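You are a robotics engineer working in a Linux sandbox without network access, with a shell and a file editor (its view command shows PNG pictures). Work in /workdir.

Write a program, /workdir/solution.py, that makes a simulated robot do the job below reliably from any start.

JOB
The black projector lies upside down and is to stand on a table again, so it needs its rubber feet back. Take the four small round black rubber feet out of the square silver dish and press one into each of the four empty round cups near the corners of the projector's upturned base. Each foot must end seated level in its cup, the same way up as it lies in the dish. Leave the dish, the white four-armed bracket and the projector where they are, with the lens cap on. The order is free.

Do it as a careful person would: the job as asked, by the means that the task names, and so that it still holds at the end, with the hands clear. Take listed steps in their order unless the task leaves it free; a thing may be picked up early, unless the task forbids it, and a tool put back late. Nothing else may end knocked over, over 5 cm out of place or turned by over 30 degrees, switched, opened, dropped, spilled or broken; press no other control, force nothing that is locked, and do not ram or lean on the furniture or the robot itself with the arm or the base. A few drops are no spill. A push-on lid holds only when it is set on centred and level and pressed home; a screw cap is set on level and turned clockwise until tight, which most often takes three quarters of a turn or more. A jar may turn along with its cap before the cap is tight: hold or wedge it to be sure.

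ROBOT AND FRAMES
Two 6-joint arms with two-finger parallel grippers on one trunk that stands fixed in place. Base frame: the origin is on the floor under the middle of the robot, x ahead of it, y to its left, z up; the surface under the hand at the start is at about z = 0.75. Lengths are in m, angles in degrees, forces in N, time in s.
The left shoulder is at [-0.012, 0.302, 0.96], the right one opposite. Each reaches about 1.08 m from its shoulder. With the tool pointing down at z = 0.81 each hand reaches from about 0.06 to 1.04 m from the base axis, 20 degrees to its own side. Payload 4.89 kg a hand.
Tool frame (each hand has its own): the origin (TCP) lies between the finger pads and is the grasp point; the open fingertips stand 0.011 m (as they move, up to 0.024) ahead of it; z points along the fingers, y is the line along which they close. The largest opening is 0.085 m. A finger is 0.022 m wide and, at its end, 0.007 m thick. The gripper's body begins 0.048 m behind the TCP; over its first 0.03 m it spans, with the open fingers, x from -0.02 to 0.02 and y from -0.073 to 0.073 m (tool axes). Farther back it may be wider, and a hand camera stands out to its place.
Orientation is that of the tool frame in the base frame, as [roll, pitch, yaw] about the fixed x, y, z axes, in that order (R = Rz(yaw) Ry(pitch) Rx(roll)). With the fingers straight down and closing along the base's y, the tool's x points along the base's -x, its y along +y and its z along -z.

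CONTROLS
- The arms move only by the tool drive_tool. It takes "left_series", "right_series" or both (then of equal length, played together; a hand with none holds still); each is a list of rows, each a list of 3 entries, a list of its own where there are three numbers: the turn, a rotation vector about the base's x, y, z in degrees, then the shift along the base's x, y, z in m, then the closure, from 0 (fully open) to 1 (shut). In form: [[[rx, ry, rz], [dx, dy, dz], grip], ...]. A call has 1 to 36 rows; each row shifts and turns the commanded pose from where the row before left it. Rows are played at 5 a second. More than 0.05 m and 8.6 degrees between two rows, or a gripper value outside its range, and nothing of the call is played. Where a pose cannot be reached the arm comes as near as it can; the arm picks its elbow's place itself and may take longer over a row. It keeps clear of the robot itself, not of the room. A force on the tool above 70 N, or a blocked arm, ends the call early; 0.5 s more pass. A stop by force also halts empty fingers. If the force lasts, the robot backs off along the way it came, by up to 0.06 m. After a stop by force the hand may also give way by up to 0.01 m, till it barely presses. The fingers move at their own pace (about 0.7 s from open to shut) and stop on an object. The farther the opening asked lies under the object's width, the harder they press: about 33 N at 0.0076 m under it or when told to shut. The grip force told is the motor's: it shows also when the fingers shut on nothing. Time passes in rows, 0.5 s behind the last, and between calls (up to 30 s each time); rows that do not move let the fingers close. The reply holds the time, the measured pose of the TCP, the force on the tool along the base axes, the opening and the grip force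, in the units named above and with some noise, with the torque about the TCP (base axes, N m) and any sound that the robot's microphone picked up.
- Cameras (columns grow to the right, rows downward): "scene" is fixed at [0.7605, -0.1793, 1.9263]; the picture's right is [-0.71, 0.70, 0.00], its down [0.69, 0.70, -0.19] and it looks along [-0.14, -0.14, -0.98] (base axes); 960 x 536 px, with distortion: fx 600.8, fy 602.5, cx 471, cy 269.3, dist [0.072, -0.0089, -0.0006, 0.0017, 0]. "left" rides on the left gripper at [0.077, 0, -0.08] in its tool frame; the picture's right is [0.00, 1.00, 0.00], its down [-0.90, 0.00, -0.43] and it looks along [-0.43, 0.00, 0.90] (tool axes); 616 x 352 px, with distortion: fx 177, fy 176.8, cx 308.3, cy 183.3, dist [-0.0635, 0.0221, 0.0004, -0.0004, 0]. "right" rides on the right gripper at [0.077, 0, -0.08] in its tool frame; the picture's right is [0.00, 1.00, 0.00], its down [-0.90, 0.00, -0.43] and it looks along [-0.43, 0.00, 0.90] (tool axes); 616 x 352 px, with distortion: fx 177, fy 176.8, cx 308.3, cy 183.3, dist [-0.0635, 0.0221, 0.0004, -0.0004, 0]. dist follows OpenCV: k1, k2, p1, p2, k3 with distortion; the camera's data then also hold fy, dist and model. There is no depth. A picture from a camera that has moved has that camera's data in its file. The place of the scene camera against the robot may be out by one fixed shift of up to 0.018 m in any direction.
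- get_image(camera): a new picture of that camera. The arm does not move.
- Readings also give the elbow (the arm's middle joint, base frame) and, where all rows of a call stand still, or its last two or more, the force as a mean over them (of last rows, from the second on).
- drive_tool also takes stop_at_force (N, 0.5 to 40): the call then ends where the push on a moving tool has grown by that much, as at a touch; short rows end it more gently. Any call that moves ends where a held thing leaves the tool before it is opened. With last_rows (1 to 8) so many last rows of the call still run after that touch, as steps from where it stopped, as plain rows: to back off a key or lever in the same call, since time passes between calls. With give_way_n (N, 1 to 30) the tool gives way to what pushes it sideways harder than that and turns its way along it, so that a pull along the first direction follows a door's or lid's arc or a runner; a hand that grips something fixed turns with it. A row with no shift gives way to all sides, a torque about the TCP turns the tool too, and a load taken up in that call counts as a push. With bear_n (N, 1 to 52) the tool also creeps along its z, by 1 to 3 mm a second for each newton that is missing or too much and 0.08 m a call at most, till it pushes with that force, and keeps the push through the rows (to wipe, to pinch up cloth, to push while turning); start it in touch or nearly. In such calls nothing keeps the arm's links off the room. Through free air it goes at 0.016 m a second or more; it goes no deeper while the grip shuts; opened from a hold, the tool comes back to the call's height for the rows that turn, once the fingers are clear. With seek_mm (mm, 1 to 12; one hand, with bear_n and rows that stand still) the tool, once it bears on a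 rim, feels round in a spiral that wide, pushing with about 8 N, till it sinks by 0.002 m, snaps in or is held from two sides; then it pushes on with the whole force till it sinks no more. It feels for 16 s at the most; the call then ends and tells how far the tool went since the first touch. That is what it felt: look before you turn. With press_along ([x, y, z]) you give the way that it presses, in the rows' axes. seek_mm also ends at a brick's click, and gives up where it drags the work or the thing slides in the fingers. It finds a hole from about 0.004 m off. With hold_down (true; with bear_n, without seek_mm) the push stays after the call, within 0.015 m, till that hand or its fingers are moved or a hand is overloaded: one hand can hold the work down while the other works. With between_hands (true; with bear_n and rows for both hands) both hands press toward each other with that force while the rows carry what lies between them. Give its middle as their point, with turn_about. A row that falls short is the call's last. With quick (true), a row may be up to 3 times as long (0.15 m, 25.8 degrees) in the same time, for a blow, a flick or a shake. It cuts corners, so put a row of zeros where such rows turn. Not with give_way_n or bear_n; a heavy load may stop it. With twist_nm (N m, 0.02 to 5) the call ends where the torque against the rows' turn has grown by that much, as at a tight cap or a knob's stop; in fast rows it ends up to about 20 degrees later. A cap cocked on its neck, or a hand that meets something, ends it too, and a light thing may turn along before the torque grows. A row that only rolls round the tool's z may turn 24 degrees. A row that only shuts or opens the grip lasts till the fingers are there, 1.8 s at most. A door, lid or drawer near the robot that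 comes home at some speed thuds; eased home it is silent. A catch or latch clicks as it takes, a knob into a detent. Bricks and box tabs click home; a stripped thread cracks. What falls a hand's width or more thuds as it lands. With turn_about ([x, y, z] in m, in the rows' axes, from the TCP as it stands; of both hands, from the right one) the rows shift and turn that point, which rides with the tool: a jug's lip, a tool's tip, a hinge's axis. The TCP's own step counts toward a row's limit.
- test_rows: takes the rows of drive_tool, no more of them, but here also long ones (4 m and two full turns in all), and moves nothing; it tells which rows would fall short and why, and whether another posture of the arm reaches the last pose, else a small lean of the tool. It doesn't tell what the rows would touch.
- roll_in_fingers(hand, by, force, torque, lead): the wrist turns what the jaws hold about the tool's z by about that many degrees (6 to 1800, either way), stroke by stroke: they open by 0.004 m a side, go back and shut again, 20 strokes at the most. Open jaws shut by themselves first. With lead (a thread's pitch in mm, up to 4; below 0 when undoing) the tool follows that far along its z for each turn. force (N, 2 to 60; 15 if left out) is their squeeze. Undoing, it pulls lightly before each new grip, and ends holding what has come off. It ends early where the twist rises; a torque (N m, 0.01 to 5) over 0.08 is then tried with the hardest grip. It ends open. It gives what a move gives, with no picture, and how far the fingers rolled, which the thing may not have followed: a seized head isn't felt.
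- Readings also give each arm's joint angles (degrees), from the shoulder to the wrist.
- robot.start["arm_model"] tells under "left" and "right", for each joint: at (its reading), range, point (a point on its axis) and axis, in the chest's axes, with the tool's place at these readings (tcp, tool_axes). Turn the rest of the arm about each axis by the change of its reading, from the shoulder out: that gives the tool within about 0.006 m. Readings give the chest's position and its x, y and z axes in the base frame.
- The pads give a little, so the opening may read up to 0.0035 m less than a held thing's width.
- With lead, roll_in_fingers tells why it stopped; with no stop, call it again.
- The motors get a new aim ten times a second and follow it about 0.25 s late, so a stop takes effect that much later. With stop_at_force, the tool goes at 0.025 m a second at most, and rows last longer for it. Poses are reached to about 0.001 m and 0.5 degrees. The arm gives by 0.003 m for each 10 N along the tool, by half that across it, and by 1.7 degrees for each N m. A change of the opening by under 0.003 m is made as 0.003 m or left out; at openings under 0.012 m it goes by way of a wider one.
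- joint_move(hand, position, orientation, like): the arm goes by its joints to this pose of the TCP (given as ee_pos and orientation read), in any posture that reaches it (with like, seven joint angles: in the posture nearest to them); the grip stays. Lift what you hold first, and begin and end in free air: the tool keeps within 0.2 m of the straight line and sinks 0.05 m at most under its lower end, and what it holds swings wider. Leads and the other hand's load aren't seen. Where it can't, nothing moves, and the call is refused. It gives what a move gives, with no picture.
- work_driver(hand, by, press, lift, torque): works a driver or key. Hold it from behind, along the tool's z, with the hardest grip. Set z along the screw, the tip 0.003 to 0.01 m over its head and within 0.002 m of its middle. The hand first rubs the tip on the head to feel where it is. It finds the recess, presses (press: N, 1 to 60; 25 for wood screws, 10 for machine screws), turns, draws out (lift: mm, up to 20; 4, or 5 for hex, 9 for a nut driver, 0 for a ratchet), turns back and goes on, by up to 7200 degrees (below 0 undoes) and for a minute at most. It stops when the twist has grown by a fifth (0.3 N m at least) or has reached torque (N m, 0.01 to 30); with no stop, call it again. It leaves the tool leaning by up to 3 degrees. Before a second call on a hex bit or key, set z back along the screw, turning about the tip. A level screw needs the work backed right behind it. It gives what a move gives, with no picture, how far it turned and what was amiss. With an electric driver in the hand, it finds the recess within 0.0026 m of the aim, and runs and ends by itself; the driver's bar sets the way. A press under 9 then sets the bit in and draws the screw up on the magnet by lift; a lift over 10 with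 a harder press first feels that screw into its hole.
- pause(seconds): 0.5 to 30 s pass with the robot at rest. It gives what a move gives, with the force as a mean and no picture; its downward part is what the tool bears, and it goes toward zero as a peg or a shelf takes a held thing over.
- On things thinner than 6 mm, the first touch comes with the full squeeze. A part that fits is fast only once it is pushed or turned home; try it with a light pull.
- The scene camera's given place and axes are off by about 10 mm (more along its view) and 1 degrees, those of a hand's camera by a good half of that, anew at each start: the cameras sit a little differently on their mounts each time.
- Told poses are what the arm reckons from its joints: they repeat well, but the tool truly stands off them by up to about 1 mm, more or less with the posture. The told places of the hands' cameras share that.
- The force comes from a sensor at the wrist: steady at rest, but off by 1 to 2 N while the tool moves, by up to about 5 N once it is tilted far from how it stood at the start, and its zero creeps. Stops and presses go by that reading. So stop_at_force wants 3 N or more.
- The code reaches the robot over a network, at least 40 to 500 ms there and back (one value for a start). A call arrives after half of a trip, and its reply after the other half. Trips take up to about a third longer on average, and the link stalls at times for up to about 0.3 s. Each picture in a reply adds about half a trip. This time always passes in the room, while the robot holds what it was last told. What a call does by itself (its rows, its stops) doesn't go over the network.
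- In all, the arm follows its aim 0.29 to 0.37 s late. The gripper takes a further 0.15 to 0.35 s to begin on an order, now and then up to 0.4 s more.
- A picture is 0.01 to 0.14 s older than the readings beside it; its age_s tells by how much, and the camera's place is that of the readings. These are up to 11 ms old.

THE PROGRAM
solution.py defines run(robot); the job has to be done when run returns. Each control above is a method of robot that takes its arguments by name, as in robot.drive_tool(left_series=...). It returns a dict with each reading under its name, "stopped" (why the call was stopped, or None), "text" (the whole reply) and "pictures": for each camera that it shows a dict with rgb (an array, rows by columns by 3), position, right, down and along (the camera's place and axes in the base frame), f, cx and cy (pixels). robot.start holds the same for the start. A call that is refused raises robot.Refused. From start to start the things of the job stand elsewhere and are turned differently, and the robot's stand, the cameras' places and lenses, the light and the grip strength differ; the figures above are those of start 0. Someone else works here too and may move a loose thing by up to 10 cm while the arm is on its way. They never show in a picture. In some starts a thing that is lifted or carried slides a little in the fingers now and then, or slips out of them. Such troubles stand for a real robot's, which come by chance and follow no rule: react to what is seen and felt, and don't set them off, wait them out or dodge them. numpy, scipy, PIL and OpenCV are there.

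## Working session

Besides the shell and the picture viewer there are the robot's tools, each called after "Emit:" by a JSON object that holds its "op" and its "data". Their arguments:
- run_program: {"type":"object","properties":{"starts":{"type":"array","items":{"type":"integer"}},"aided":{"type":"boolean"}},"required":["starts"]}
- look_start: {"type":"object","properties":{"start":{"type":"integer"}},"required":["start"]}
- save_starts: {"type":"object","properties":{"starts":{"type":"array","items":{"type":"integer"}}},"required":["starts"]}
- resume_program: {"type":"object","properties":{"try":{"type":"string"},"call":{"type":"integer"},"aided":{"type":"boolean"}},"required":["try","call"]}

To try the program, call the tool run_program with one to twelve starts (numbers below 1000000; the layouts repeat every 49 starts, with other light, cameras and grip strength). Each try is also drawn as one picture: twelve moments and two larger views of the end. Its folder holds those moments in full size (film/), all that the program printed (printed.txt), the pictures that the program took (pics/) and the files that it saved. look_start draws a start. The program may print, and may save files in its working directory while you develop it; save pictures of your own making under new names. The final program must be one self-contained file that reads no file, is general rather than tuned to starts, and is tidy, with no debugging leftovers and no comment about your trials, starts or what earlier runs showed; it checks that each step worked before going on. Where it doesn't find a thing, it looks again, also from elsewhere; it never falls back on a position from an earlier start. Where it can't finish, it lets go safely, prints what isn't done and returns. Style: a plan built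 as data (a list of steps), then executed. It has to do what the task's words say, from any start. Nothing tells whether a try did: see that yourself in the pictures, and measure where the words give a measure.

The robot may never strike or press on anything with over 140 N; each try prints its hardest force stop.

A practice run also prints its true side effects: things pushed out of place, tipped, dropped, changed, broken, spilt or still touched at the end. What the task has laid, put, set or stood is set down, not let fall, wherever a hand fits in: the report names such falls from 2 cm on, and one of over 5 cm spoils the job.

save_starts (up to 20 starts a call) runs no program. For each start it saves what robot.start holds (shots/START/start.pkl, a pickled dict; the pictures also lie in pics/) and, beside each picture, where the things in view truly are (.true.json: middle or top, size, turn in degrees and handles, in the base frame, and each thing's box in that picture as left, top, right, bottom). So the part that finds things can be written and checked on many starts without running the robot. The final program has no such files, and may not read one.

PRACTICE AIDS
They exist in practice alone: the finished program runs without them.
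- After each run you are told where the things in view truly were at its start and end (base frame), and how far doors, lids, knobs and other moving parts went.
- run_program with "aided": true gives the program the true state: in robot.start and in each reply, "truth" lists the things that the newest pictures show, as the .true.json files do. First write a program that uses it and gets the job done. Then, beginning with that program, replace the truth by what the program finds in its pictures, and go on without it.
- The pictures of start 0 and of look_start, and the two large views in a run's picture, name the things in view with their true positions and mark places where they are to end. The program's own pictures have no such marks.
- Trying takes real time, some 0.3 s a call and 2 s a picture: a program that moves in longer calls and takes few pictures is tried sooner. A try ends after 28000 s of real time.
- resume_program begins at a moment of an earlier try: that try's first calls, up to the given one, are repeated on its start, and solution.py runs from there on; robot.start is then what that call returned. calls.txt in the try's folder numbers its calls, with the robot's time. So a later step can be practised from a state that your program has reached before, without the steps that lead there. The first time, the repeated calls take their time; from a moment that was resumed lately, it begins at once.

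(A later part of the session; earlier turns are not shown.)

```bash
cd /workdir; cat dev/p1_see.py
```

```text
"""Puts the four rubber feet from the silver dish into the cups of the upturned projector.

A foot is pinched with the lower corners of the fingertips while the tool leans, so that the hand
camera looks straight down on it and the far cups are within reach. Lengths are in m, angles in degrees.
"""
import collections
import itertools

import cv2
import numpy as np
from scipy.ndimage import gaussian_filter1d
from scipy.optimize import least_squares
from scipy.spatial.transform import Rotation

UP = np.array([0.0, 0.0, 1.0])

# Heights in the base frame.
TABLE = 0.75
DISH_FLOOR = 0.7538
DISH_RIM = 0.762
HOUSING = 0.847
BASE = 0.8586
CUP_FLOOR = 0.865
CUP_RIM = 0.868
PROJECTOR_TOP = 0.87

# Sizes of the things.
FOOT_RADIUS = 0.005
FOOT_HEIGHT = 0.005
BRASS_RADIUS = 0.00345
CUP_RADIUS = 0.0062
DISH_HALF = 0.045

# The projector's base in its own axes: the cups, and the white stickers with their areas.
CUPS = {"lens side rear": (0.1145, 0.096), "lens side front": (0.1145, -0.0628),
        "vent side rear": (-0.1145, 0.096), "vent side front": (-0.1145, -0.0628)}
STICKERS = np.array([[0.002, 0.0521], [0.0039, 0.0851], [0.0908, 0.1035], [-0.0084, -0.0709]])
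STICKER_AREAS = np.array([5.6e-4, 1.3e-4, 1.3e-4, 2.4e-4])
# Its parts as rectangles: middle and half sizes.
PROJECTOR_BOXES = (((0.0, 0.0), (0.152, 0.139)), ((0.082, -0.11), (0.046, 0.053)))
FLAT_BASE = ((0.0, 0.017), (0.124, 0.092))
LENS_HUMP = ((0.082, -0.1), (0.024, 0.047))
TILT_FOOT = (0.016, -0.096)
BUMPS = (*CUPS.values(), TILT_FOOT)
ROUND_STICKERS = STICKERS[1:3]
# Heights at which the outline of a loose foot may be: on the table, on the housing, on the base and on a cup.
LOOSE_HEIGHTS = np.concatenate([np.arange(0.752, 0.761, 0.002), np.arange(0.846, 0.875, 0.002)])

# Colour weights under which the inside of a disc is higher than what is round it.
DARK = (-1 / 3, -1 / 3, -1 / 3)
BRASS = (0.8, 0.6, -0.4)


class Trouble(Exception):
    """A step did not work."""


def about_z(angle):
    return Rotation.from_euler("z", angle, degrees=True).as_matrix()


def at_height(point, z):
    return np.array([point[0], point[1], z])


def apart(a, b):
    return float(np.hypot(a[0] - b[0], a[1] - b[1]))


def outside(local, box):
    """How far points lie outside a rectangle."""
    return np.linalg.norm(np.maximum(np.abs(np.subtract(local, box[0])) - box[1], 0), axis=-1)


def beside_projector(local):
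    return np.min([outside(local, box) for box in PROJECTOR_BOXES], 0)


class Place:
    """Where a thing lies on the table and how it is turned."""

    def __init__(self, xy, yaw):
        self.xy, self.yaw = np.array(xy[:2], float), float(yaw)
        self.axes = about_z(yaw)[:2, :2]

    def point(self, local, z):
        return at_height(self.xy + self.axes @ local, z)

    def local(self, points):
        return (np.asarray(points)[..., :2] - self.xy) @ self.axes


# ---------------------------------------------------------------- seeing

class View:
    """A picture with its camera. A hand camera has a mount, which corrects its place and axes."""

    def __init__(self, picture, mount=None):
        self.picture, self.on_hand = picture, mount is not None
        self.rgb = picture["rgb"].astype(np.float32)
        self.mounted(mount if self.on_hand else np.zeros(6))

    def mounted(self, mount):
        axes = np.column_stack([self.picture[key] for key in ("right", "down", "along")])
        self.position = np.array(self.picture["position"]) + axes @ mount[:3]
        self.axes = axes @ Rotation.from_rotvec(mount[3:]).as_matrix()
        return self

    def project(self, points):
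        camera = self.picture
        seen = (np.asarray(points, float) - self.position) @ self.axes
        x, y = np.moveaxis(seen[..., :2] / np.maximum(seen[..., 2:], 1e-3), -1, 0)
        k1, k2, p1, p2, k3 = camera["dist"]
        r2 = np.minimum(x * x + y * y, 5.0)
        gain = 1 + r2 * (k1 + r2 * (k2 + r2 * k3))
        column = camera["f"] * (x * gain + 2 * p1 * x * y + p2 * (r2 + 2 * x * x)) + camera["cx"]
        row = camera["fy"] * (y * gain + p1 * (r2 + 2 * y * y) + 2 * p2 * x * y) + camera["cy"]
        return np.stack([column, row], -1)

    def shows(self, points):
        """Which points are within the picture and not behind the hand."""
        pixels = self.project(points)
        x, y = np.moveaxis((pixels - [self.picture["cx"], self.picture["cy"]]) / self.picture["f"], -1, 0)
        behind_hand = self.on_hand & (y > 0.07 + 0.65 * np.maximum(np.abs(x) - 0.2, 0))
        return np.all((pixels > 0) & (pixels < self.rgb.shape[1::-1]), -1) & ~behind_hand

    def sample(self, points):
        pixels = self.project(points).astype(np.float32)
        return cv2.remap(self.rgb, pixels[..., 0], pixels[..., 1], cv2.INTER_CUBIC)

    def brightness(self, centre):
        """Of the middle of a foot."""
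        spots = centre + np.array(list(itertools.product((-0.0015, 0, 0.0015), (-0.0015, 0, 0.0015), [0])))
        return float(np.median(self.sample([spots]).mean(2)))

    def from_above(self, centre, half, cell):
        """A map of the level plane through centre: the points of its cells and their colours."""
        steps = np.arange(-round(half / cell), round(half / cell) + 1) * cell
        points = np.stack(np.meshgrid(steps, steps, [0.0], indexing="ij"), -1)[:, :, 0] + centre
        return points, self.sample(points)


def lightness(colours):
    return np.log(np.clip(colours, 0, 255) + 20)


def disc(diameter):
    size = int(diameter) // 2 * 2 + 1
    return cv2.getStructuringElement(cv2.MORPH_ELLIPSE, (size, size))


def fit_circle(view, centre, radius, weights, span=0.002, fixed=False):
    """Fits the edge of a level disc. Gives its centre, its radius and the share of edge found."""
    angles = np.radians(np.arange(0, 360, 7.5))
    rays = np.column_stack([np.cos(angles), np.sin(angles), 0 * angles])
    model = np.column_stack([rays[:, :2], np.ones(len(rays))])
    each, prior = np.arange(len(rays)), 30.0 if fixed else 0.01
    centre, size = np.array(centre, float), radius
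    for reach in (span, span, 0.0012, 0.0012):
        along = size + np.arange(-reach, reach + 1e-9, 1e-4)
        profiles = view.sample(centre + rays[:, None] * along[:, None]) @ np.float32(weights)
        fall = -gaussian_filter1d(profiles, 3, axis=1, order=1, mode="nearest")
        peak = np.argmax(fall[:, 1:-1], 1) + 1
        before, top, after = (fall[each, peak + k] for k in (-1, 0, 1))
        between = 0.5 * (before - after) / np.minimum(before - 2 * top + after, -1e-9)
        edge = along[peak] + 1e-4 * np.clip(between, -1, 1)
        weight = strength = np.clip(top / max(np.percentile(top, 60), 1e-6), 0, 1) ** 2
        for _ in range(8):
            fit = np.linalg.solve(model.T @ (model * weight[:, None]) + np.diag([1e-6, 1e-6, prior]),
                                  model.T @ (weight * edge) + [0, 0, prior * radius])
            miss = edge - model @ fit
            weight = strength / (1 + (miss / 0.0003) ** 2)
        centre[:2] += fit[:2]
        size = fit[2]
    return centre, size, np.mean((np.abs(miss) < 0.0004) & (strength > 0.15))


def white_spots(view, centre, half, cell):
    """Middles and areas of the white spots on dark ground at the height of the projector's base."""
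    points, colours = view.from_above(at_height(centre, BASE), half, cell)
    white = cv2.GaussianBlur(np.clip(colours, 0, 255).min(2), (0, 0), 0.001 / cell)
    ground = cv2.morphologyEx(white, cv2.MORPH_OPEN, np.ones((int(0.026 / cell) | 1,) * 2, np.uint8))
    rise = white - ground
    mask = (rise > 35) & (white > 1.5 * ground) & (rise > 0.5 * cv2.dilate(rise, disc(0.02 / cell)))
    mask = cv2.morphologyEx(mask.astype(np.uint8), cv2.MORPH_OPEN, disc(0.004 / cell))
    _, _, stats, middles = cv2.connectedComponentsWithStats(mask, connectivity=4)
    areas = stats[1:, cv2.CC_STAT_AREA] * cell ** 2
    spots = points[0, 0] + np.column_stack([middles[1:, ::-1] * cell, 0 * areas])
    keep = (areas > 0.5 * STICKER_AREAS.min()) & (areas < 2 * STICKER_AREAS.max()) & view.shows(spots)
    return spots[keep, :2], areas[keep]


def fit_place(local, seen):
    a, b = local - local.mean(0), seen - seen.mean(0)
    yaw = np.degrees(np.arctan2(np.sum(a[:, 0] * b[:, 1] - a[:, 1] * b[:, 0]), np.sum(a * b)))
    return Place(seen.mean(0) - about_z(yaw)[:2, :2] @ local.mean(0), yaw)


def looks_like_base(view, place, stickers):
    """Whether the stickers have plain dark ground round them, and none that should show is missing."""
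    ground = np.array([place.point(local, BASE) for local in itertools.product(
        (-0.1, -0.08, -0.06, -0.04, 0.04, 0.06, 0.08, 0.1), (-0.035, -0.01, 0.015, 0.04, 0.07))])
    ground = ground[view.shows(ground)]
    if len(ground) < 20:
        return False
    dark, light = (view.sample([points]).max(2) for points in (ground, [place.point(p, BASE) for p in STICKERS]))
    shown = view.shows([place.point(p, BASE) for p in STICKERS])
    return np.percentile(dark, 80) < 0.7 * np.median(light[0, stickers]) and light[0, shown].min() > 1.2 * np.median(dark)


def see_projector(view, centre, half):
    """The projector's place from at least three of its stickers, or None."""
    spots, areas = white_spots(view, centre, half + 0.14, 0.001 if half < 0.2 else 0.0015)
    alike = np.abs(np.log(areas / STICKER_AREAS[:, None])) < 0.65
    best, best_score = None, 0.0
    for i, j in itertools.combinations(range(len(STICKERS)), 2):
        length = apart(STICKERS[i], STICKERS[j])
        for a, b in itertools.product(np.flatnonzero(alike[i]), np.flatnonzero(alike[j])):
            if abs(apart(spots[a], spots[b]) - length) > 0.003 + 0.08 * length:
                continue
            place = fit_place(STICKERS[[i, j]], spots[[a, b]])
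            gaps = np.linalg.norm(place.local(spots) - STICKERS[:, None], axis=2) + ~alike
            found = gaps.min(1) < 0.009
            if found.sum() < 3:
                continue
            seen = spots[gaps.argmin(1)[found]]
            place = fit_place(STICKERS[found], seen)
            miss = np.linalg.norm(place.local(seen) - STICKERS[found], axis=1).max()
            score = found.sum() - miss / 0.01
            if miss < 0.002 * found.sum() and score > best_score and looks_like_base(view, place, found):
                best, best_score = place, score
    return best


def see_dish(view, centre, half, cell=0.002):
    """The place of the bright square that is most like the dish, or None."""
    points, colours = view.from_above(at_height(centre, DISH_FLOOR + 0.003), half + 0.07, cell)
    white = lightness(colours).min(2)
    white = cv2.morphologyEx(white, cv2.MORPH_CLOSE, disc(0.016 / cell))
    steps = np.arange(-round(0.08 / cell), round(0.08 / cell) + 1) * cell
    offsets = np.stack(np.meshgrid(steps, steps, indexing="ij"), -1)
    within = np.abs(points - points.mean((0, 1))).max(2) <= half
    best, best_score = None, 0.28
    for yaw in range(0, 90, 6):
        inner, outer = [], []
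        for turn in (0, 90, 180, 270):
            x, y = np.moveaxis(Place((0, 0), yaw + turn).local(offsets), -1, 0)
            for means, patch in ((inner, (np.minimum(x, y) > 0.018) & (np.maximum(x, y) < 0.042)),
                                 (outer, (np.abs(x - 0.053) < 0.006) & (np.abs(y) < 0.04))):
                means.append(cv2.filter2D(white, -1, np.float32(patch / patch.sum())))
        score = (np.min(inner, 0) + np.mean(inner, 0) - np.max(outer, 0) - np.mean(outer, 0)) / 2
        peak = np.unravel_index(np.argmax(np.where(within, score, -np.inf)), score.shape)
        if score[peak] > best_score:
            best, best_score = Place(points[peak], yaw), float(score[peak])
    dbg('  dish score', round(best_score, 2), tdish(best))  #dbg
    return best


def see_feet(view, dish):
    """Centres of the feet that lie dark side up in the dish."""
    cell = 0.0005
    points, colours = view.from_above(dish.point((0, 0), DISH_FLOOR + FOOT_HEIGHT / 2), 0.075, cell)
    light = lightness(colours.mean(2))
    depth = cv2.GaussianBlur(cv2.morphologyEx(light, cv2.MORPH_BLACKHAT, disc(0.016 / cell)), (0, 0), 0.002 / cell)
    peaks = (depth == cv2.dilate(depth, disc(0.009 / cell))) & (depth > 0.3)
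    feet = []
    for guess in points[peaks & (np.abs(dish.local(points)).max(2) < DISH_HALF + 0.003)]:
        centre, radius, share = fit_circle(view, guess, FOOT_RADIUS, DARK)
        if share > 0.7 and abs(radius / FOOT_RADIUS - 1) < 0.22 and all(apart(centre, f) > 0.007 for f in feet):
            feet.append(centre)
    return feet


def roundness(view, centre, half, cell):
    """For each point of a level plane, how well a foot's outline fits round it, be it light or dark."""
    points, colours = view.from_above(centre, half + 0.008, cell)
    light = cv2.GaussianBlur(lightness(colours), (0, 0), 0.0005 / cell)
    along, across = np.gradient(light, cell / 0.001, axis=(0, 1))
    steep = (along ** 2 + across ** 2).mean(2)
    way = ((along + 1j * across) ** 2).mean(2) / (steep + 0.015 ** 2)
    steps = np.arange(-round(0.0075 / cell), round(0.0075 / cell) + 1) * cell
    offsets = steps[:, None] + 1j * steps
    ring, inner = (np.exp(-0.5 * ((np.abs(offsets) - radius) / 0.0006) ** 2) for radius in (FOOT_RADIUS, 0.002))
    ring, inner = ring / ring.sum(), inner / inner.sum()
    rays = ring * np.exp(2j * np.angle(offsets))
    fit = cv2.filter2D(way.real, -1, rays.real) + cv2.filter2D(way.imag, -1, rays.imag)
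    plain = cv2.filter2D(steep, -1, inner) < cv2.filter2D(steep, -1, ring)
    rim = round(0.008 / cell)
    return points[rim:-rim, rim:-rim], (fit * plain * view.shows(points))[rim:-rim, rim:-rim]


def see_loose_feet(views, centre, half, projector, cell=0.0005):
    """Discs of a foot's size on which two views agree, the clearest first: their scores and centres."""
    found = []
    for z in LOOSE_HEIGHTS:
        (points, first), (_, second) = (roundness(view, at_height(centre, z), half, cell) for view in views)
        score = (first + second + np.minimum(first, second)) / 3
        beside = beside_projector(projector.local(points))
        score *= beside < 0.01 if z > DISH_RIM else beside > 0
        peaks = (score == cv2.dilate(score, disc(0.008 / cell))) & (score > 0.35)
        found += zip(score[peaks], points[peaks])
    feet = []
    for score, point in sorted(found, key=lambda pair: -pair[0]):
        if all(apart(point, other) > 0.008 for _, other in feet):
            feet.append((score, point))
    return feet


def see_changes(before, after, centre, half, cell=0.0015):
    """Middles of the small spots of a level plane that differ between two views, the strongest first."""
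    (points, old), (_, new) = (view.from_above(centre, half, cell) for view in (before, after))
    old, new = (cv2.GaussianBlur(lightness(colours), (0, 0), 0.002 / cell) for colours in (old, new))
    change = np.maximum(new - cv2.dilate(old, disc(3)), cv2.erode(old, disc(3)) - new).mean(2)
    change = cv2.morphologyEx(np.maximum(change, 0), cv2.MORPH_TOPHAT, disc(0.02 / cell))
    peaks = (change == cv2.dilate(change, disc(0.03 / cell))) & (change > 0.12)
    return points[peaks][np.argsort(-change[peaks])]
```

```bash
cd /workdir; cat dev/p2_arm.py
```

```text
# ---------------------------------------------------------------- moving

CORNER = np.array([-0.011, 0.0, 0.0239])  # the fingertips' lower edge, in the tool frame
LEAN = 40.0
CLEAR_HEIGHT = 0.895
OPEN, AJAR, PINCH, SHUT = 0.78, 0.82, 0.93, 1.0
TOUCH_FORCE = 3.5

# Balls that cover the hand and its camera: x, y, z in the tool frame, and radius.
HAND = np.array([[0, side * y, z, radius] for side in (-1, 1) for y, z, radius in (
    (0.010, 0.012, 0.014), (0.02, -0.01, 0.016), (0.04, -0.025, 0.02), (0.053, -0.055, 0.022), (0.05, -0.075, 0.024))]
    + [[0, 0, z, 0.045] for z in (-0.09, -0.14, -0.19)] + [[0.077, 0, -0.09, 0.035], [0.045, 0, -0.12, 0.03]])
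# The underside of the open, leaning fingers: ahead, aside and above their lower edge.
FINGERS = np.array([[ahead, aside, 0.84 * ahead if ahead > 0 else -1.19 * ahead]
                    for ahead in np.arange(-0.018, 0.017, 0.003) for aside in (-0.016, -0.011, -0.006, 0.006, 0.011, 0.016)])


def attitude(heading, tilt):
    """Tool axes for fingers that point down and, by tilt, toward heading; the camera is on top."""
    ahead, tilt = about_z(heading)[:, 0], np.radians(tilt)
    z = np.sin(tilt) * ahead - np.cos(tilt) * UP
    x = np.cos(tilt) * ahead + np.sin(tilt) * UP
    return np.column_stack([x, np.cross(z, x), z])


class Arm:
    """One arm. Its pose is the place of the fingertips' lower edge, a heading and a tilt.

    Swing is the heading counted from the line out of the arm's base, toward the robot's middle.
    """

    def __init__(self, robot, side):
        self.robot, self.side = robot, side
        self.sign = 1 if side == "right" else -1
        self.base = np.add(robot.start["chest position"], robot.start["arm_model"][side]["point"][0])
        self.reply, self.grip, self.parked = robot.start, OPEN, False
        self.load = None  # where a held foot is: ahead, aside and above the fingertips' edge
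        self.way_back = None  # the pose from which a failed move began
        self.mount, self.calibrated = np.zeros(6), False
        self.pale = 255.0  # brighter than this, a foot shows its white side
        self.take_measured_pose()

    def reading(self, name):
        return np.array(self.reply[f"{self.side}_{name}"])

    def measured_axes(self):
        return Rotation.from_euler("xyz", self.reading("orientation"), degrees=True).as_matrix()

    def measured(self):
        return self.reading("ee_pos") + self.measured_axes() @ CORNER

    def take_measured_pose(self):
        self.point, self.axes = self.measured(), self.measured_axes()
        self.heading = np.degrees(np.arctan2(self.axes[1, 1], self.axes[0, 1])) + 90
        self.tilt = np.degrees(np.arctan2(self.axes[:, 2] @ about_z(self.heading)[:, 0], -self.axes[2, 2]))

    def bearing(self, point):
        return np.degrees(np.arctan2(point[1] - self.base[1], point[0] - self.base[0]))

    def heading_at(self, point, swing):
        return self.bearing(point) + self.sign * swing

    def swing_at(self, point, heading):
        return (self.sign * (heading - self.bearing(point)) + 30) % 360 - 30

    def posture(self, point, heading, tilt):
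        """Elbow, wrist and roll angles at a pose, and the centres of the three wrist joints."""
        axes = attitude(heading, tilt)
        along = axes[:, 2]
        outer = point - axes @ CORNER - 0.242 * along - self.base
        turn = np.arctan2(outer[1], outer[0]) - self.sign * np.arcsin(min(1, 0.134 / np.hypot(*outer[:2])))
        across = np.array([-np.sin(turn), np.cos(turn), 0.0])
        link = np.cross(along, across)
        link /= np.linalg.norm(link)
        middle = outer - 0.1 * link
        inner = middle - self.sign * 0.134 * across
        elbow = np.arccos(np.clip((inner @ inner - 0.425 ** 2 - 0.392 ** 2) / (2 * 0.425 * 0.392), -1, 1))
        wrist = np.arccos(self.sign * along @ across)
        roll = self.sign * np.arctan2(np.cross(-link, axes[:, 0]) @ along, -link @ axes[:, 0])
        return np.degrees([elbow, wrist, roll]), self.base + np.array([outer, middle, inner])

    def strain(self, point, heading, tilt):
        """Near 0 for an easy pose, over 1 for one at the end of the arm's reach."""
        (elbow, wrist, roll), _ = self.posture(point, heading, tilt)
        return max(((90 - elbow) / 75) ** 3, ((elbow - 90) / 62) ** 3, ((wrist - 90) / 70) ** 4,
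                   2.0 * (not -150 < roll < 171))

    def clearance(self, point, heading, tilt, projector):
        """How far the hand and the wrist stay from the projector."""
        axes = attitude(heading, tilt)
        centres = np.vstack([point + (HAND[:, :3] - CORNER) @ axes.T, self.posture(point, heading, tilt)[1]])
        radii = np.append(HAND[:, 3], [0.06] * 3)
        beside = beside_projector(projector.local(centres))
        return float(np.min(np.hypot(beside, np.maximum(centres[:, 2] - PROJECTOR_TOP, 0)) - radii))

    def path(self, point, heading, tilt, pace):
        """The poses on the way to a pose. The hand rights itself midway where leaning would overstretch the arm."""
        swings = self.swing_at(self.point, self.heading), self.swing_at(point, heading)
        turn = abs(swings[1] - swings[0]) + abs(self.bearing(point) - self.bearing(self.point))
        paths = []
        for righting in (0.0, 0.5, 1.0) if turn > 25 else (0.0,):
            lean = abs(tilt - self.tilt) + 4 * righting * max(tilt, self.tilt)
            count = int(np.ceil(max(1, np.linalg.norm(point - self.point) / pace - 1e-6,
                                    np.hypot(turn, lean) / min(6.0, 200 * pace))))
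            poses = []
            for part in np.arange(1, count + 1) / count:
                there = self.point + part * (point - self.point)
                poses.append((there, self.heading_at(there, swings[0] + part * (swings[1] - swings[0])),
                              (self.tilt + part * (tilt - self.tilt)) * (1 - righting * min(1, 4 * part, 4 - 4 * part))))
            paths.append(poses)
        return min(paths, key=lambda poses: max(0.9, *(self.strain(*pose) for pose in poses)))

    def move(self, point=None, heading=None, tilt=None, grip=None, pace=0.04, rest=1, feel=False, yields=False):
        """Goes straight to a pose. With feel it stops at a touch and tells whether there was one."""
        start = self.point
        self.way_back = start, self.heading, self.tilt
        self.grip = self.grip if grip is None else grip
        if self.grip < PINCH:
            self.load = None
        poses = self.path(start if point is None else np.array(point, float),
                          self.heading if heading is None else heading, self.tilt if tilt is None else tilt, pace)
        poses += poses[-1:] * rest
        self.parked = False
        for first in range(0, len(poses), 36):
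            rows = []
            for there, self.heading, self.tilt in poses[first:first + 36]:
                axes = attitude(self.heading, self.tilt)
                rows.append([Rotation.from_matrix(axes @ self.axes.T).as_rotvec(degrees=True).round(6).tolist(),
                             (there - self.point - (axes - self.axes) @ CORNER).round(8).tolist(), self.grip])
                self.point, self.axes = there, axes
            if self.play(rows, feel, yields):
                way = (self.point - start) / np.linalg.norm(self.point - start)
                self.point = start + way * ((self.measured() - start) @ way)
                break
        else:
            feel = False
        self.way_back = None
        return feel

    def play(self, rows, feel, yields):
        """Plays rows and checks that they went well. Tells whether they ended at a touch."""
        try:
            self.reply = self.robot.drive_tool(**{f"{self.side}_series": rows},
                                               **({"stop_at_force": TOUCH_FORCE} if feel else {}))
            fault = self.reply["stopped"]
        except self.robot.Refused as refusal:
            fault = str(refusal)
        if self.load is not None and not self.holds_foot():
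            self.load, self.way_back, fault = None, None, "the foot slipped out of the fingers"
        elif feel and fault and "asked" in fault:
            return True
        elif not (fault or yields) and np.linalg.norm(self.measured() - self.point) > 0.008:
            fault = "it fell short of its aim"
        if fault:
            dbg('STOP', self.reply['stopped'], mm(self.measured() - self.point), self.reading('width'))  #dbg
            self.take_measured_pose()
            raise Trouble(f"{self.side} arm: {fault}")
        return False

    def shift(self, ahead=0.0, aside=0.0, up=0.0, **options):
        return self.move(self.point + about_z(self.heading) @ [ahead, aside, up], **options)

    def rise(self, height=CLEAR_HEIGHT, rest=0, **options):
        if self.point[2] < height - 0.001:
            self.move(at_height(self.point, height), rest=rest, **options)

    def travel(self, point, heading, tilt, pace=0.04):
        """Goes to a pose by way of a height that clears everything on the table."""
        self.rise(pace=pace)
        if point[2] < CLEAR_HEIGHT:
            self.move(at_height(point, CLEAR_HEIGHT), heading, tilt, pace=pace, rest=0)
        self.move(point, heading, tilt, pace=pace)

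    def settle(self, goal, within=0.0004):
        """Comes down on a point again and again until the hand really stands there."""
        aim = np.array(goal, float)
        for gain in (1.0, 0.6, 0.6, 0.6, 0.6, 0.6):
            self.move(aim + 0.003 * UP, rest=0)
            self.move(aim)
            miss = goal - self.measured()
            if np.abs(miss).max() < within:
                return
            aim = aim + gain * miss
        dbg('  unsettled', mm(miss))  #dbg

    def touch(self, depth):
        """Feels its way down. Gives the point of the touch."""
        if not self.shift(up=-depth, pace=0.001, rest=0, feel=True):
            raise Trouble("nothing was under the fingers")
        return self.measured()

    def bear_down(self, force):
        """From a touch, pushes straight down with a force and comes up again."""
        top, idle = self.point, self.reading("ft_force")[2] - TOUCH_FORCE / 2
        felt = 0.0
        while felt < force - 3 and top[2] - self.point[2] < 0.04:
            self.shift(up=-np.clip((force - felt) / 2800, 0.0015, 0.01), pace=0.003, rest=2, yields=True)
            felt = self.reading("ft_force")[2] - idle
        dbg('  pressed', round(felt, 1), self.reading('ft_force'))  #dbg
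        self.move(top + 0.004 * UP, pace=0.01)

    def stir(self, radius):
        """From a touch, rubs round in a circle with a light push and comes up again."""
        centre = self.point - 0.0015 * UP
        for turn in range(0, 450, 45):
            self.move(centre + radius * about_z(self.heading + turn)[:, 0], rest=0, yields=True)
        self.move(centre, yields=True)
        self.move(centre + 0.006 * UP)

    def look(self):
        return View(self.robot.get_image(camera=self.side)["pictures"][self.side], self.mount)

    def holds_foot(self):
        return 0.0075 < self.reading("width") < 0.012

    def park(self):
        if not self.parked:
            rest = np.array([0.42, -0.6 * self.sign, 1.12])
            self.rise(1.0)
            self.move(rest, self.heading_at(rest, 150), 0.0)
            self.parked = True
```

```bash
cd /workdir; cat dev/p3_job.py | head -330
```

```text
# ---------------------------------------------------------------- the job

LEANS = (LEAN, LEAN + 8)
TURNING_TILTS = (0.0, 72.0)
CUP_SWINGS = (12, 20, 30, 45, 60, 80, 100, 120)
FOOT_SWINGS = CUP_SWINGS + (150, 180, 210, 240, 270, 300)
PRESS_FORCE = 45.0
CARRY_OVER_TABLE, CARRY_OVER_BASE, CARRY_PACE = 0.768, 0.877, 0.018
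TRIES = 6
# Views of the dish: turn, tilt, and the fingertips' place ahead, aside and above its middle.
CALIBRATION_VIEWS = ((0, 40, (-0.07, 0, 0.08)), (0, 40, (-0.06, 0, 0.025)), (0, 40, (-0.09, 0.03, 0.03)),
                     (30, 40, (-0.055, -0.03, 0.025)), (30, 15, (-0.045, 0, 0.025)),
                     (70, 15, (-0.045, 0, 0.03)), (0, 15, (-0.045, 0, 0.025)))
CUP_VIEWS = ((-0.027, -0.01, 0.012), (-0.03, 0.015, 0.012), (-0.045, 0, 0.012))
DISH_VIEWS = ((-0.07, 0, 0.035), (-0.06, 0.05, 0.035), (-0.06, -0.05, 0.035))

# A cup as measured: its centre, the hand's heading and tilt there, the felt height of the base,
# and whether it was seen to be empty.
Target = collections.namedtuple("Target", "centre heading tilt level empty")
# A loose foot: how clearly it was seen, its centre, and whether its dark side is up.
Foot = collections.namedtuple("Foot", "score centre upright")
Step = collections.namedtuple("Step", "action cup")


class Job:
    """What is known of the room, and the steps of the work."""

    def __init__(self, robot):
        self.robot = robot
        self.arms = [Arm(robot, "right"), Arm(robot, "left")]
        self.dish = self.projector = self.first_scene = self.target = None
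        self.shares = {}
        self.mishaps = []  # where the fingers were when a step failed
        self.duds = []  # where a pinch found nothing, and its heading
        self.seated = set()

    # Finding the dish and the projector

    def scene(self):
        for arm in self.arms:
            arm.park()
        return View(self.robot.get_image(camera="scene")["pictures"]["scene"])

    def look_over(self, xy, back, height):
        arm, middle = self.arm, at_height(xy, height)
        headings = [arm.heading_at(middle, swing) for swing in CUP_SWINGS]
        poses = [(middle - back * about_z(heading)[:, 0], heading, LEAN) for heading in headings]
        arm.travel(*min(poses, key=lambda pose: max(0.5, arm.strain(*pose))))
        return arm.look()

    def guesses(self, see, known):
        """Rough places of a thing: where it was, then by the scene camera, then by hand from high up."""
        if known is not None:
            yield known
        for xy in (None, None, (0.6, -0.25), (0.6, 0.1), (0.85, -0.25), (0.8, 0.1)):
            if xy is None:
                place = see(self.scene(), (0.65, 0.0), 0.47)
            else:
                xy = (xy[0], self.arm.sign * xy[1])
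                place = see(self.look_over(xy, 0.12, 1.05), xy, 0.25)
            if place is not None:
                yield place

    def find(self, name, see, known):
        for guess in self.guesses(see, known):
            for back, height in ((0.11, 0.94), (0.2, 1.04)):
                view = self.look_over(guess.xy, back, height)
                place = see(view, guess.xy, 0.16)
                if place is not None:
                    return place, view
        raise Trouble(f"the {name} is not in sight")

    def find_projector(self):
        self.projector, _ = self.find("projector", see_projector, self.projector)
        dbg('projector', tproj(self.projector))  #dbg

    def find_dish(self):
        self.dish, view = self.find("dish", see_dish, self.dish)
        projector = see_projector(view, self.projector.xy, 0.16)
        dbg('dish', tdish(self.dish), tproj(projector))  #dbg
        if projector is not None and apart(projector.xy, self.projector.xy) > 0.025:
            known = self.projector
            self.find_projector()
            if apart(known.xy, self.projector.xy) > 0.008:
                raise Trouble("the projector has been moved")

    def relief(self, points):
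        """The height of what stands at these points."""
        local, in_dish = self.projector.local(points), np.abs(self.dish.local(points)).max(-1)
        to_bump = np.min([np.linalg.norm(local - bump, axis=-1) for bump in BUMPS], 0)
        return np.select([(to_bump < 0.008) | (outside(local, LENS_HUMP) == 0), outside(local, FLAT_BASE) == 0,
                          beside_projector(local) == 0, in_dish < DISH_HALF - 0.003, in_dish < DISH_HALF + 0.001],
                         [PROJECTOR_TOP, BASE, HOUSING, DISH_FLOOR, DISH_RIM], TABLE)

    # Choosing arm and heading

    def way_to_cup(self, arm, cup):
        """Cost, heading and tilt of the easiest way for an arm to work at a cup."""
        centre = self.projector.point(CUPS[cup], CUP_RIM)
        ways = []
        for swing, tilt in itertools.product(CUP_SWINGS, LEANS):
            heading = arm.heading_at(centre, swing)
            strain = max(arm.strain(centre + about_z(heading) @ offset, heading, tilt)
                         for offset in ([0.004, 0, -0.03], [0.004, 0, 0.03], [-0.05, 0, 0.03]))
            ways.append((strain + swing / 600 + abs(tilt - LEAN) / 60, heading, tilt))
        return min(ways)

    def way_to_foot(self, arm, point, *tilts):
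        """Cost and heading of the easiest way to work at a point of a surface, clear of what is round it."""
        ways = []
        for swing in FOOT_SWINGS:
            heading = arm.heading_at(point, swing)
            poses = [(point + about_z(heading) @ offset, heading, tilt)
                     for offset in ([0, 0, 0], [-0.025, 0, 0.014]) for tilt in tilts]
            room = min(arm.clearance(*pose, self.projector) for pose in poses) if point[2] < HOUSING - 0.03 else 1.0
            fingers = point + FINGERS @ about_z(heading).T
            snag = np.maximum(self.relief(fingers) - fingers[:, 2] - 0.001, 0)
            failed = sum(apart(point, dud) < 0.006 and abs(heading - way) < 20 for dud, way in self.duds)
            strain = max(arm.strain(*pose) for pose in poses + [(at_height(point, CLEAR_HEIGHT), heading, LEAN)])
            ways.append((strain + abs(swing - 20) / 1000 + 0.4 * failed + max(0.0, 0.03 - room) / 0.025
                         + (snag.max() + 3 * snag.mean()) / 0.008, heading))
        return min(ways)

    def share_out(self):
        """Settles which arm does which of the open cups."""
        cups, costs = [cup for cup in CUPS if cup not in self.seated], {}
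        for arm, cup in itertools.product(self.arms, cups):
            at_cup, _, tilt = self.way_to_cup(arm, cup)
            costs[arm, cup] = max(at_cup, self.way_to_foot(arm, self.dish.point((0, 0), DISH_FLOOR), tilt)[0])

        def total(choice):
            each = [costs[pair] for pair in zip(choice, cups)]
            return sum(cost + 10 * (cost > 1.1) for cost in each) + sum(
                0.4 if not arm.calibrated else 0.0 for arm in set(choice))
        self.shares = dict(zip(cups, min(itertools.product(self.arms, repeat=len(cups)), key=total)))
        dbg('share', *['%s %.2f cup %d/%d;' % (a.side[0], costs[a, c], a.swing_at(self.projector.point(CUPS[c], 0), self.way_to_cup(a, c)[1]) + .5, self.way_to_cup(a, c)[2]) for c, a in self.shares.items()])  #dbg

    def use(self, arm):
        for other in self.arms:
            if other is not arm:
                other.park()
        self.arm = arm

    def look_from_near(self, spot, heading, tilt, offset):
        arm = self.arm
        point = spot + about_z(heading) @ offset
        while point[2] < CLEAR_HEIGHT and arm.clearance(point, heading, tilt, self.projector) < 0.012:
            point[2] += 0.01
        turn = (heading - arm.heading + 180) % 360 - 180
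        way = [(arm.point + part * (point - arm.point), arm.heading + part * turn, arm.tilt + part * (tilt - arm.tilt))
               for part in np.linspace(0, 1, 12)]
        if abs(arm.swing_at(point, heading) - arm.swing_at(arm.point, arm.heading)) < 100 and all(
                pose[0][2] > DISH_RIM + 0.004 and arm.clearance(*pose, self.projector) > 0.01 for pose in way):
            arm.move(point, heading, tilt)
        else:
            arm.travel(point, heading, tilt)
        return arm.look()

    def calibrate(self, arm):
        """Finds how a hand camera really sits, from views of the feet in the dish."""
        self.use(arm)
        self.find_projector()
        self.find_dish()
        middle = self.dish.point((0, 0), DISH_FLOOR)
        sightings, feet, mount = [], None, np.zeros(6)
        swing = arm.swing_at(middle, self.way_to_foot(arm, middle, LEAN)[1])

        def misses(unknown):
            spots = unknown[6:].reshape(-1, 3)
            return np.concatenate([v.mounted(unknown[:6]).project(spots[k]) - pixel for v, k, pixel in sightings] + [
                unknown[:3] * 30, unknown[3:6] * 15, (spots[:, 2] - DISH_FLOOR - FOOT_HEIGHT / 2) * 150])
        for turn, tilt, offset in CALIBRATION_VIEWS:
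            heading = arm.heading_at(middle, swing + (turn if swing < 200 else -turn))
            view = self.look_from_near(middle, heading, tilt, offset).mounted(mount)
            dish = see_dish(view, self.dish.xy, 0.04)
            seen = [] if dish is None else see_feet(view, dish)
            dbg('  cal', len(seen), round(arm.point[2], 3))  #dbg
            if not seen:
                continue
            if feet is None:
                feet = np.array(seen)
            shifts = [s - f for s in seen for f in feet if apart(s, f) < 0.016]
            for centre in seen:
                gaps = np.linalg.norm(feet + (np.median(shifts, 0) if shifts else 0) - centre, axis=1)
                if gaps.min() < 0.005:
                    sightings.append((view, gaps.argmin(), view.project(centre)))
            fit = least_squares(misses, np.append(mount, feet), x_scale=0.001, loss="soft_l1", f_scale=0.4)
            mount, feet = fit.x[:6], fit.x[6:].reshape(-1, 3)
        if len({id(view) for view, _, _ in sightings}) < 5:
            raise Trouble("too few views of the feet to check the camera")
        dbg('calibrated', arm.side, len(sightings), round(fit.fun[:2 * len(sightings)].std(), 2), mm(mount[:3]), np.degrees(mount[3:]).round(2), [tfoot(f) for f in feet])  #dbg
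        if fit.fun[:2 * len(sightings)].std() > 0.5:
            raise Trouble("the views of the feet disagree")
        rubber = np.median([view.mounted(mount).brightness(feet[k]) for view, k, _ in sightings])
        arm.mount, arm.pale, arm.calibrated = mount, np.sqrt(235 * rubber), True

    # Finding feet

    def foot_in_dish(self, tilt):
        """The centre of the handiest foot that lies dark side up in the dish, or None."""
        arm = self.arm
        middle = self.dish.point((0, 0), DISH_FLOOR)
        heading = self.way_to_foot(arm, middle, tilt)[1]
        for offset in DISH_VIEWS:
            view = self.look_from_near(middle, heading, tilt, offset)
            dish = see_dish(view, self.dish.xy, 0.04)
            if dish is None:
                self.dish = None
                raise Trouble("the dish is not where it was")
            self.dish = dish
            feet = [foot for foot in see_feet(view, dish) if view.brightness(foot) < arm.pale]
            if feet:
                foot = min(feet, key=lambda f: self.way_to_foot(arm, at_height(f, DISH_FLOOR), tilt)[0]
                           + 20 * min(apart(f, dish.xy), 0.02))
                spot = at_height(foot, DISH_FLOOR)
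                view = self.look_from_near(spot, self.way_to_foot(arm, spot, tilt)[1], tilt, (-0.025, 0, 0.014))
                foot, radius, share = fit_circle(view, foot, FOOT_RADIUS, DARK, span=0.003)
                dbg('foot', len(feet), tfoot(foot), mm(radius), round(share, 2))  #dbg
                if share < 0.7:
                    raise Trouble("the foot is not where it was")
                return foot
        return None

    def inspect(self, xy, half, masked=(*BUMPS, *ROUND_STICKERS)):
        """Looks at a spot from two sides. Gives the loose feet within half of it, the clearest first."""
        arm = self.arm
        spot = at_height(xy, min(BASE, self.relief(np.array(xy))))
        cost, heading = self.way_to_foot(arm, spot + 0.03 * UP, LEAN)
        if arm.strain(spot + 0.03 * UP - 0.03 * about_z(heading)[:, 0], heading, LEAN) > 1.1:
            return []
        views = [self.look_from_near(spot, heading, LEAN, (-0.03 - half, aside, 0.03)) for aside in (-0.025, 0.025)]
        feet = [Foot(score, centre, max(view.brightness(centre) for view in views) < arm.pale)
                for score, centre in see_loose_feet(views, spot, half, self.projector)
                if all(apart(self.projector.local(centre), place) > 0.006 for place in masked)
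                and sum(apart(centre, dud) < 0.004 for dud, _ in self.duds) < 2]
        dbg('  inspect', spot, half, [(round(f.score, 2), f.upright, tfoot(f.centre)) for f in feet[:3]])  #dbg
        return feet

    def changed_spots(self):
        """Where the scene camera now shows something small that was not there at first."""
        view = self.scene()
        seen = see_projector(view, (0.65, 0.0), 0.47)
        offset = np.append(self.projector.xy - (self.projector if seen is None else seen).xy, 0)
        spots = []
        for point in see_changes(self.first_scene, view, at_height((0.75, 0), TABLE + FOOT_HEIGHT), 0.6):
            higher = point + (view.position - point) * (BASE - TABLE) / (view.position[2] - point[2]) + offset
            spot = higher if beside_projector(self.projector.local(higher)) < 0.003 else point + offset
            if (spot[0] > self.dish.xy[0] - 0.08 and apart(spot, self.dish.xy) > 0.06
                    and all(apart(self.projector.local(spot), cup) > 0.01 for cup in CUPS.values())):
                spots.append(spot)
        return spots[:5]

    def leads(self):
        """Spots to search for a stray foot, and how far round each: the likeliest first."""
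        for point in self.mishaps[::-1]:
            yield point, 0.06
        yield self.dish.xy, 0.06
        for point in self.changed_spots():
            yield point, 0.03
        for local in itertools.product((-0.1, 0.0, 0.1), (-0.07, 0.06)):
            yield self.projector.point(local, BASE), 0.07
        for point, turn in itertools.product(self.mishaps[:-3:-1], range(0, 360, 60)):
            yield point + 0.1 * about_z(turn)[:, 0], 0.07

    def search(self):
        for spot, half in self.leads():
            for candidate in self.inspect(spot, half)[:2]:
                feet = self.inspect(candidate.centre, 0.008) if candidate.score > 0.42 else []
                if feet and feet[0].score > 0.58:
                    return feet[0]
        raise Trouble("no loose foot is in sight")

    # Handling feet

    def pinch(self, foot, heading, tilt, floor=None):
        """Takes a foot low down by its sides. Unless told, it feels where the floor is."""
        arm, axes = self.arm, about_z(heading)
        above = foot + 0.011 * UP
        self.duds.append((foot, heading))
        arm.move(grip=OPEN, rest=0)
        if abs((heading - arm.heading + 180) % 360 - 180) > 8 or apart(arm.point, above) > 0.08:
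            arm.travel(above, heading, tilt)
        arm.move(above, heading, tilt, rest=0)
        if floor is None:
            arm.move(foot + 0.005 * UP)
            floor = arm.touch(0.014)[2]
            if floor > foot[2] + 0.0005:
                raise Trouble("the fingers met something beside the foot")
        arm.settle(at_height(foot, floor + 0.0004))
        arm.move(grip=PINCH, rest=2)
        dbg('grip floor', mm(floor - foot[2]), 'up', mm(arm.measured()[2] - floor), arm.reading('width'), arm.reading('gripper_force'))  #dbg
        if not arm.holds_foot():
            raise Trouble("the fingers missed the foot")
        self.duds.pop()
        arm.load = axes.T @ (foot - arm.measured())
        arm.rise(floor + 0.014, pace=0.007, rest=1)
        dbg('held', mm(arm.load), 'true', theld(arm, True))  #dbg

    def hazard(self, start, end):
        """How bad a stretch is for a foot that may fall: flat, open ground is best."""
        points = np.linspace(start, end, 40)
        by_wall = beside_projector(self.projector.local(points)) < 0.03
        by_edge = points[:, 0] < self.dish.xy[0] - 0.025
        return apart(start, end) * np.mean(np.where(self.relief(points) == BASE, 0.15, 0.2 + by_wall + by_edge))

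    def low_stretch(self, start, toward, swing):
        """How far the hand can go from start toward a point at the height of start."""
        arm, reached = self.arm, start
        for point in np.linspace(start, at_height(toward, start[2]), 40):
            pose = point, arm.heading_at(point, swing), arm.tilt
            if arm.clearance(*pose, self.projector) < 0.018 or arm.strain(*pose) > 0.8:
                break
            reached = point
        return reached

    def bring(self, end, heading):
        """Carries a foot to a point, as low over the table and the projector as they allow."""
        arm = self.arm
        arm.rise(CARRY_OVER_TABLE, pace=CARRY_PACE)
        swings = arm.swing_at(arm.point, arm.heading), arm.swing_at(end, heading)
        ways = [self.projector.point(local, CARRY_OVER_BASE)
                for local in itertools.product(np.linspace(-0.105, 0.105, 9), np.linspace(-0.045, 0.09, 6))]
        via = min(ways + [at_height(end, CARRY_OVER_BASE)], key=lambda p: self.hazard(arm.point, p) + self.hazard(p, end))
        climb, descent = self.low_stretch(arm.point, via, swings[0]), self.low_stretch(end, via, swings[1])
        part = apart(climb, via) / (apart(climb, via) + apart(via, descent) + 1e-6)
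        for point, swing in ((climb, swings[0]), (at_height(climb, CARRY_OVER_BASE), swings[0]),
                             (via, swings[0] + part * (swings[1] - swings[0])),
```

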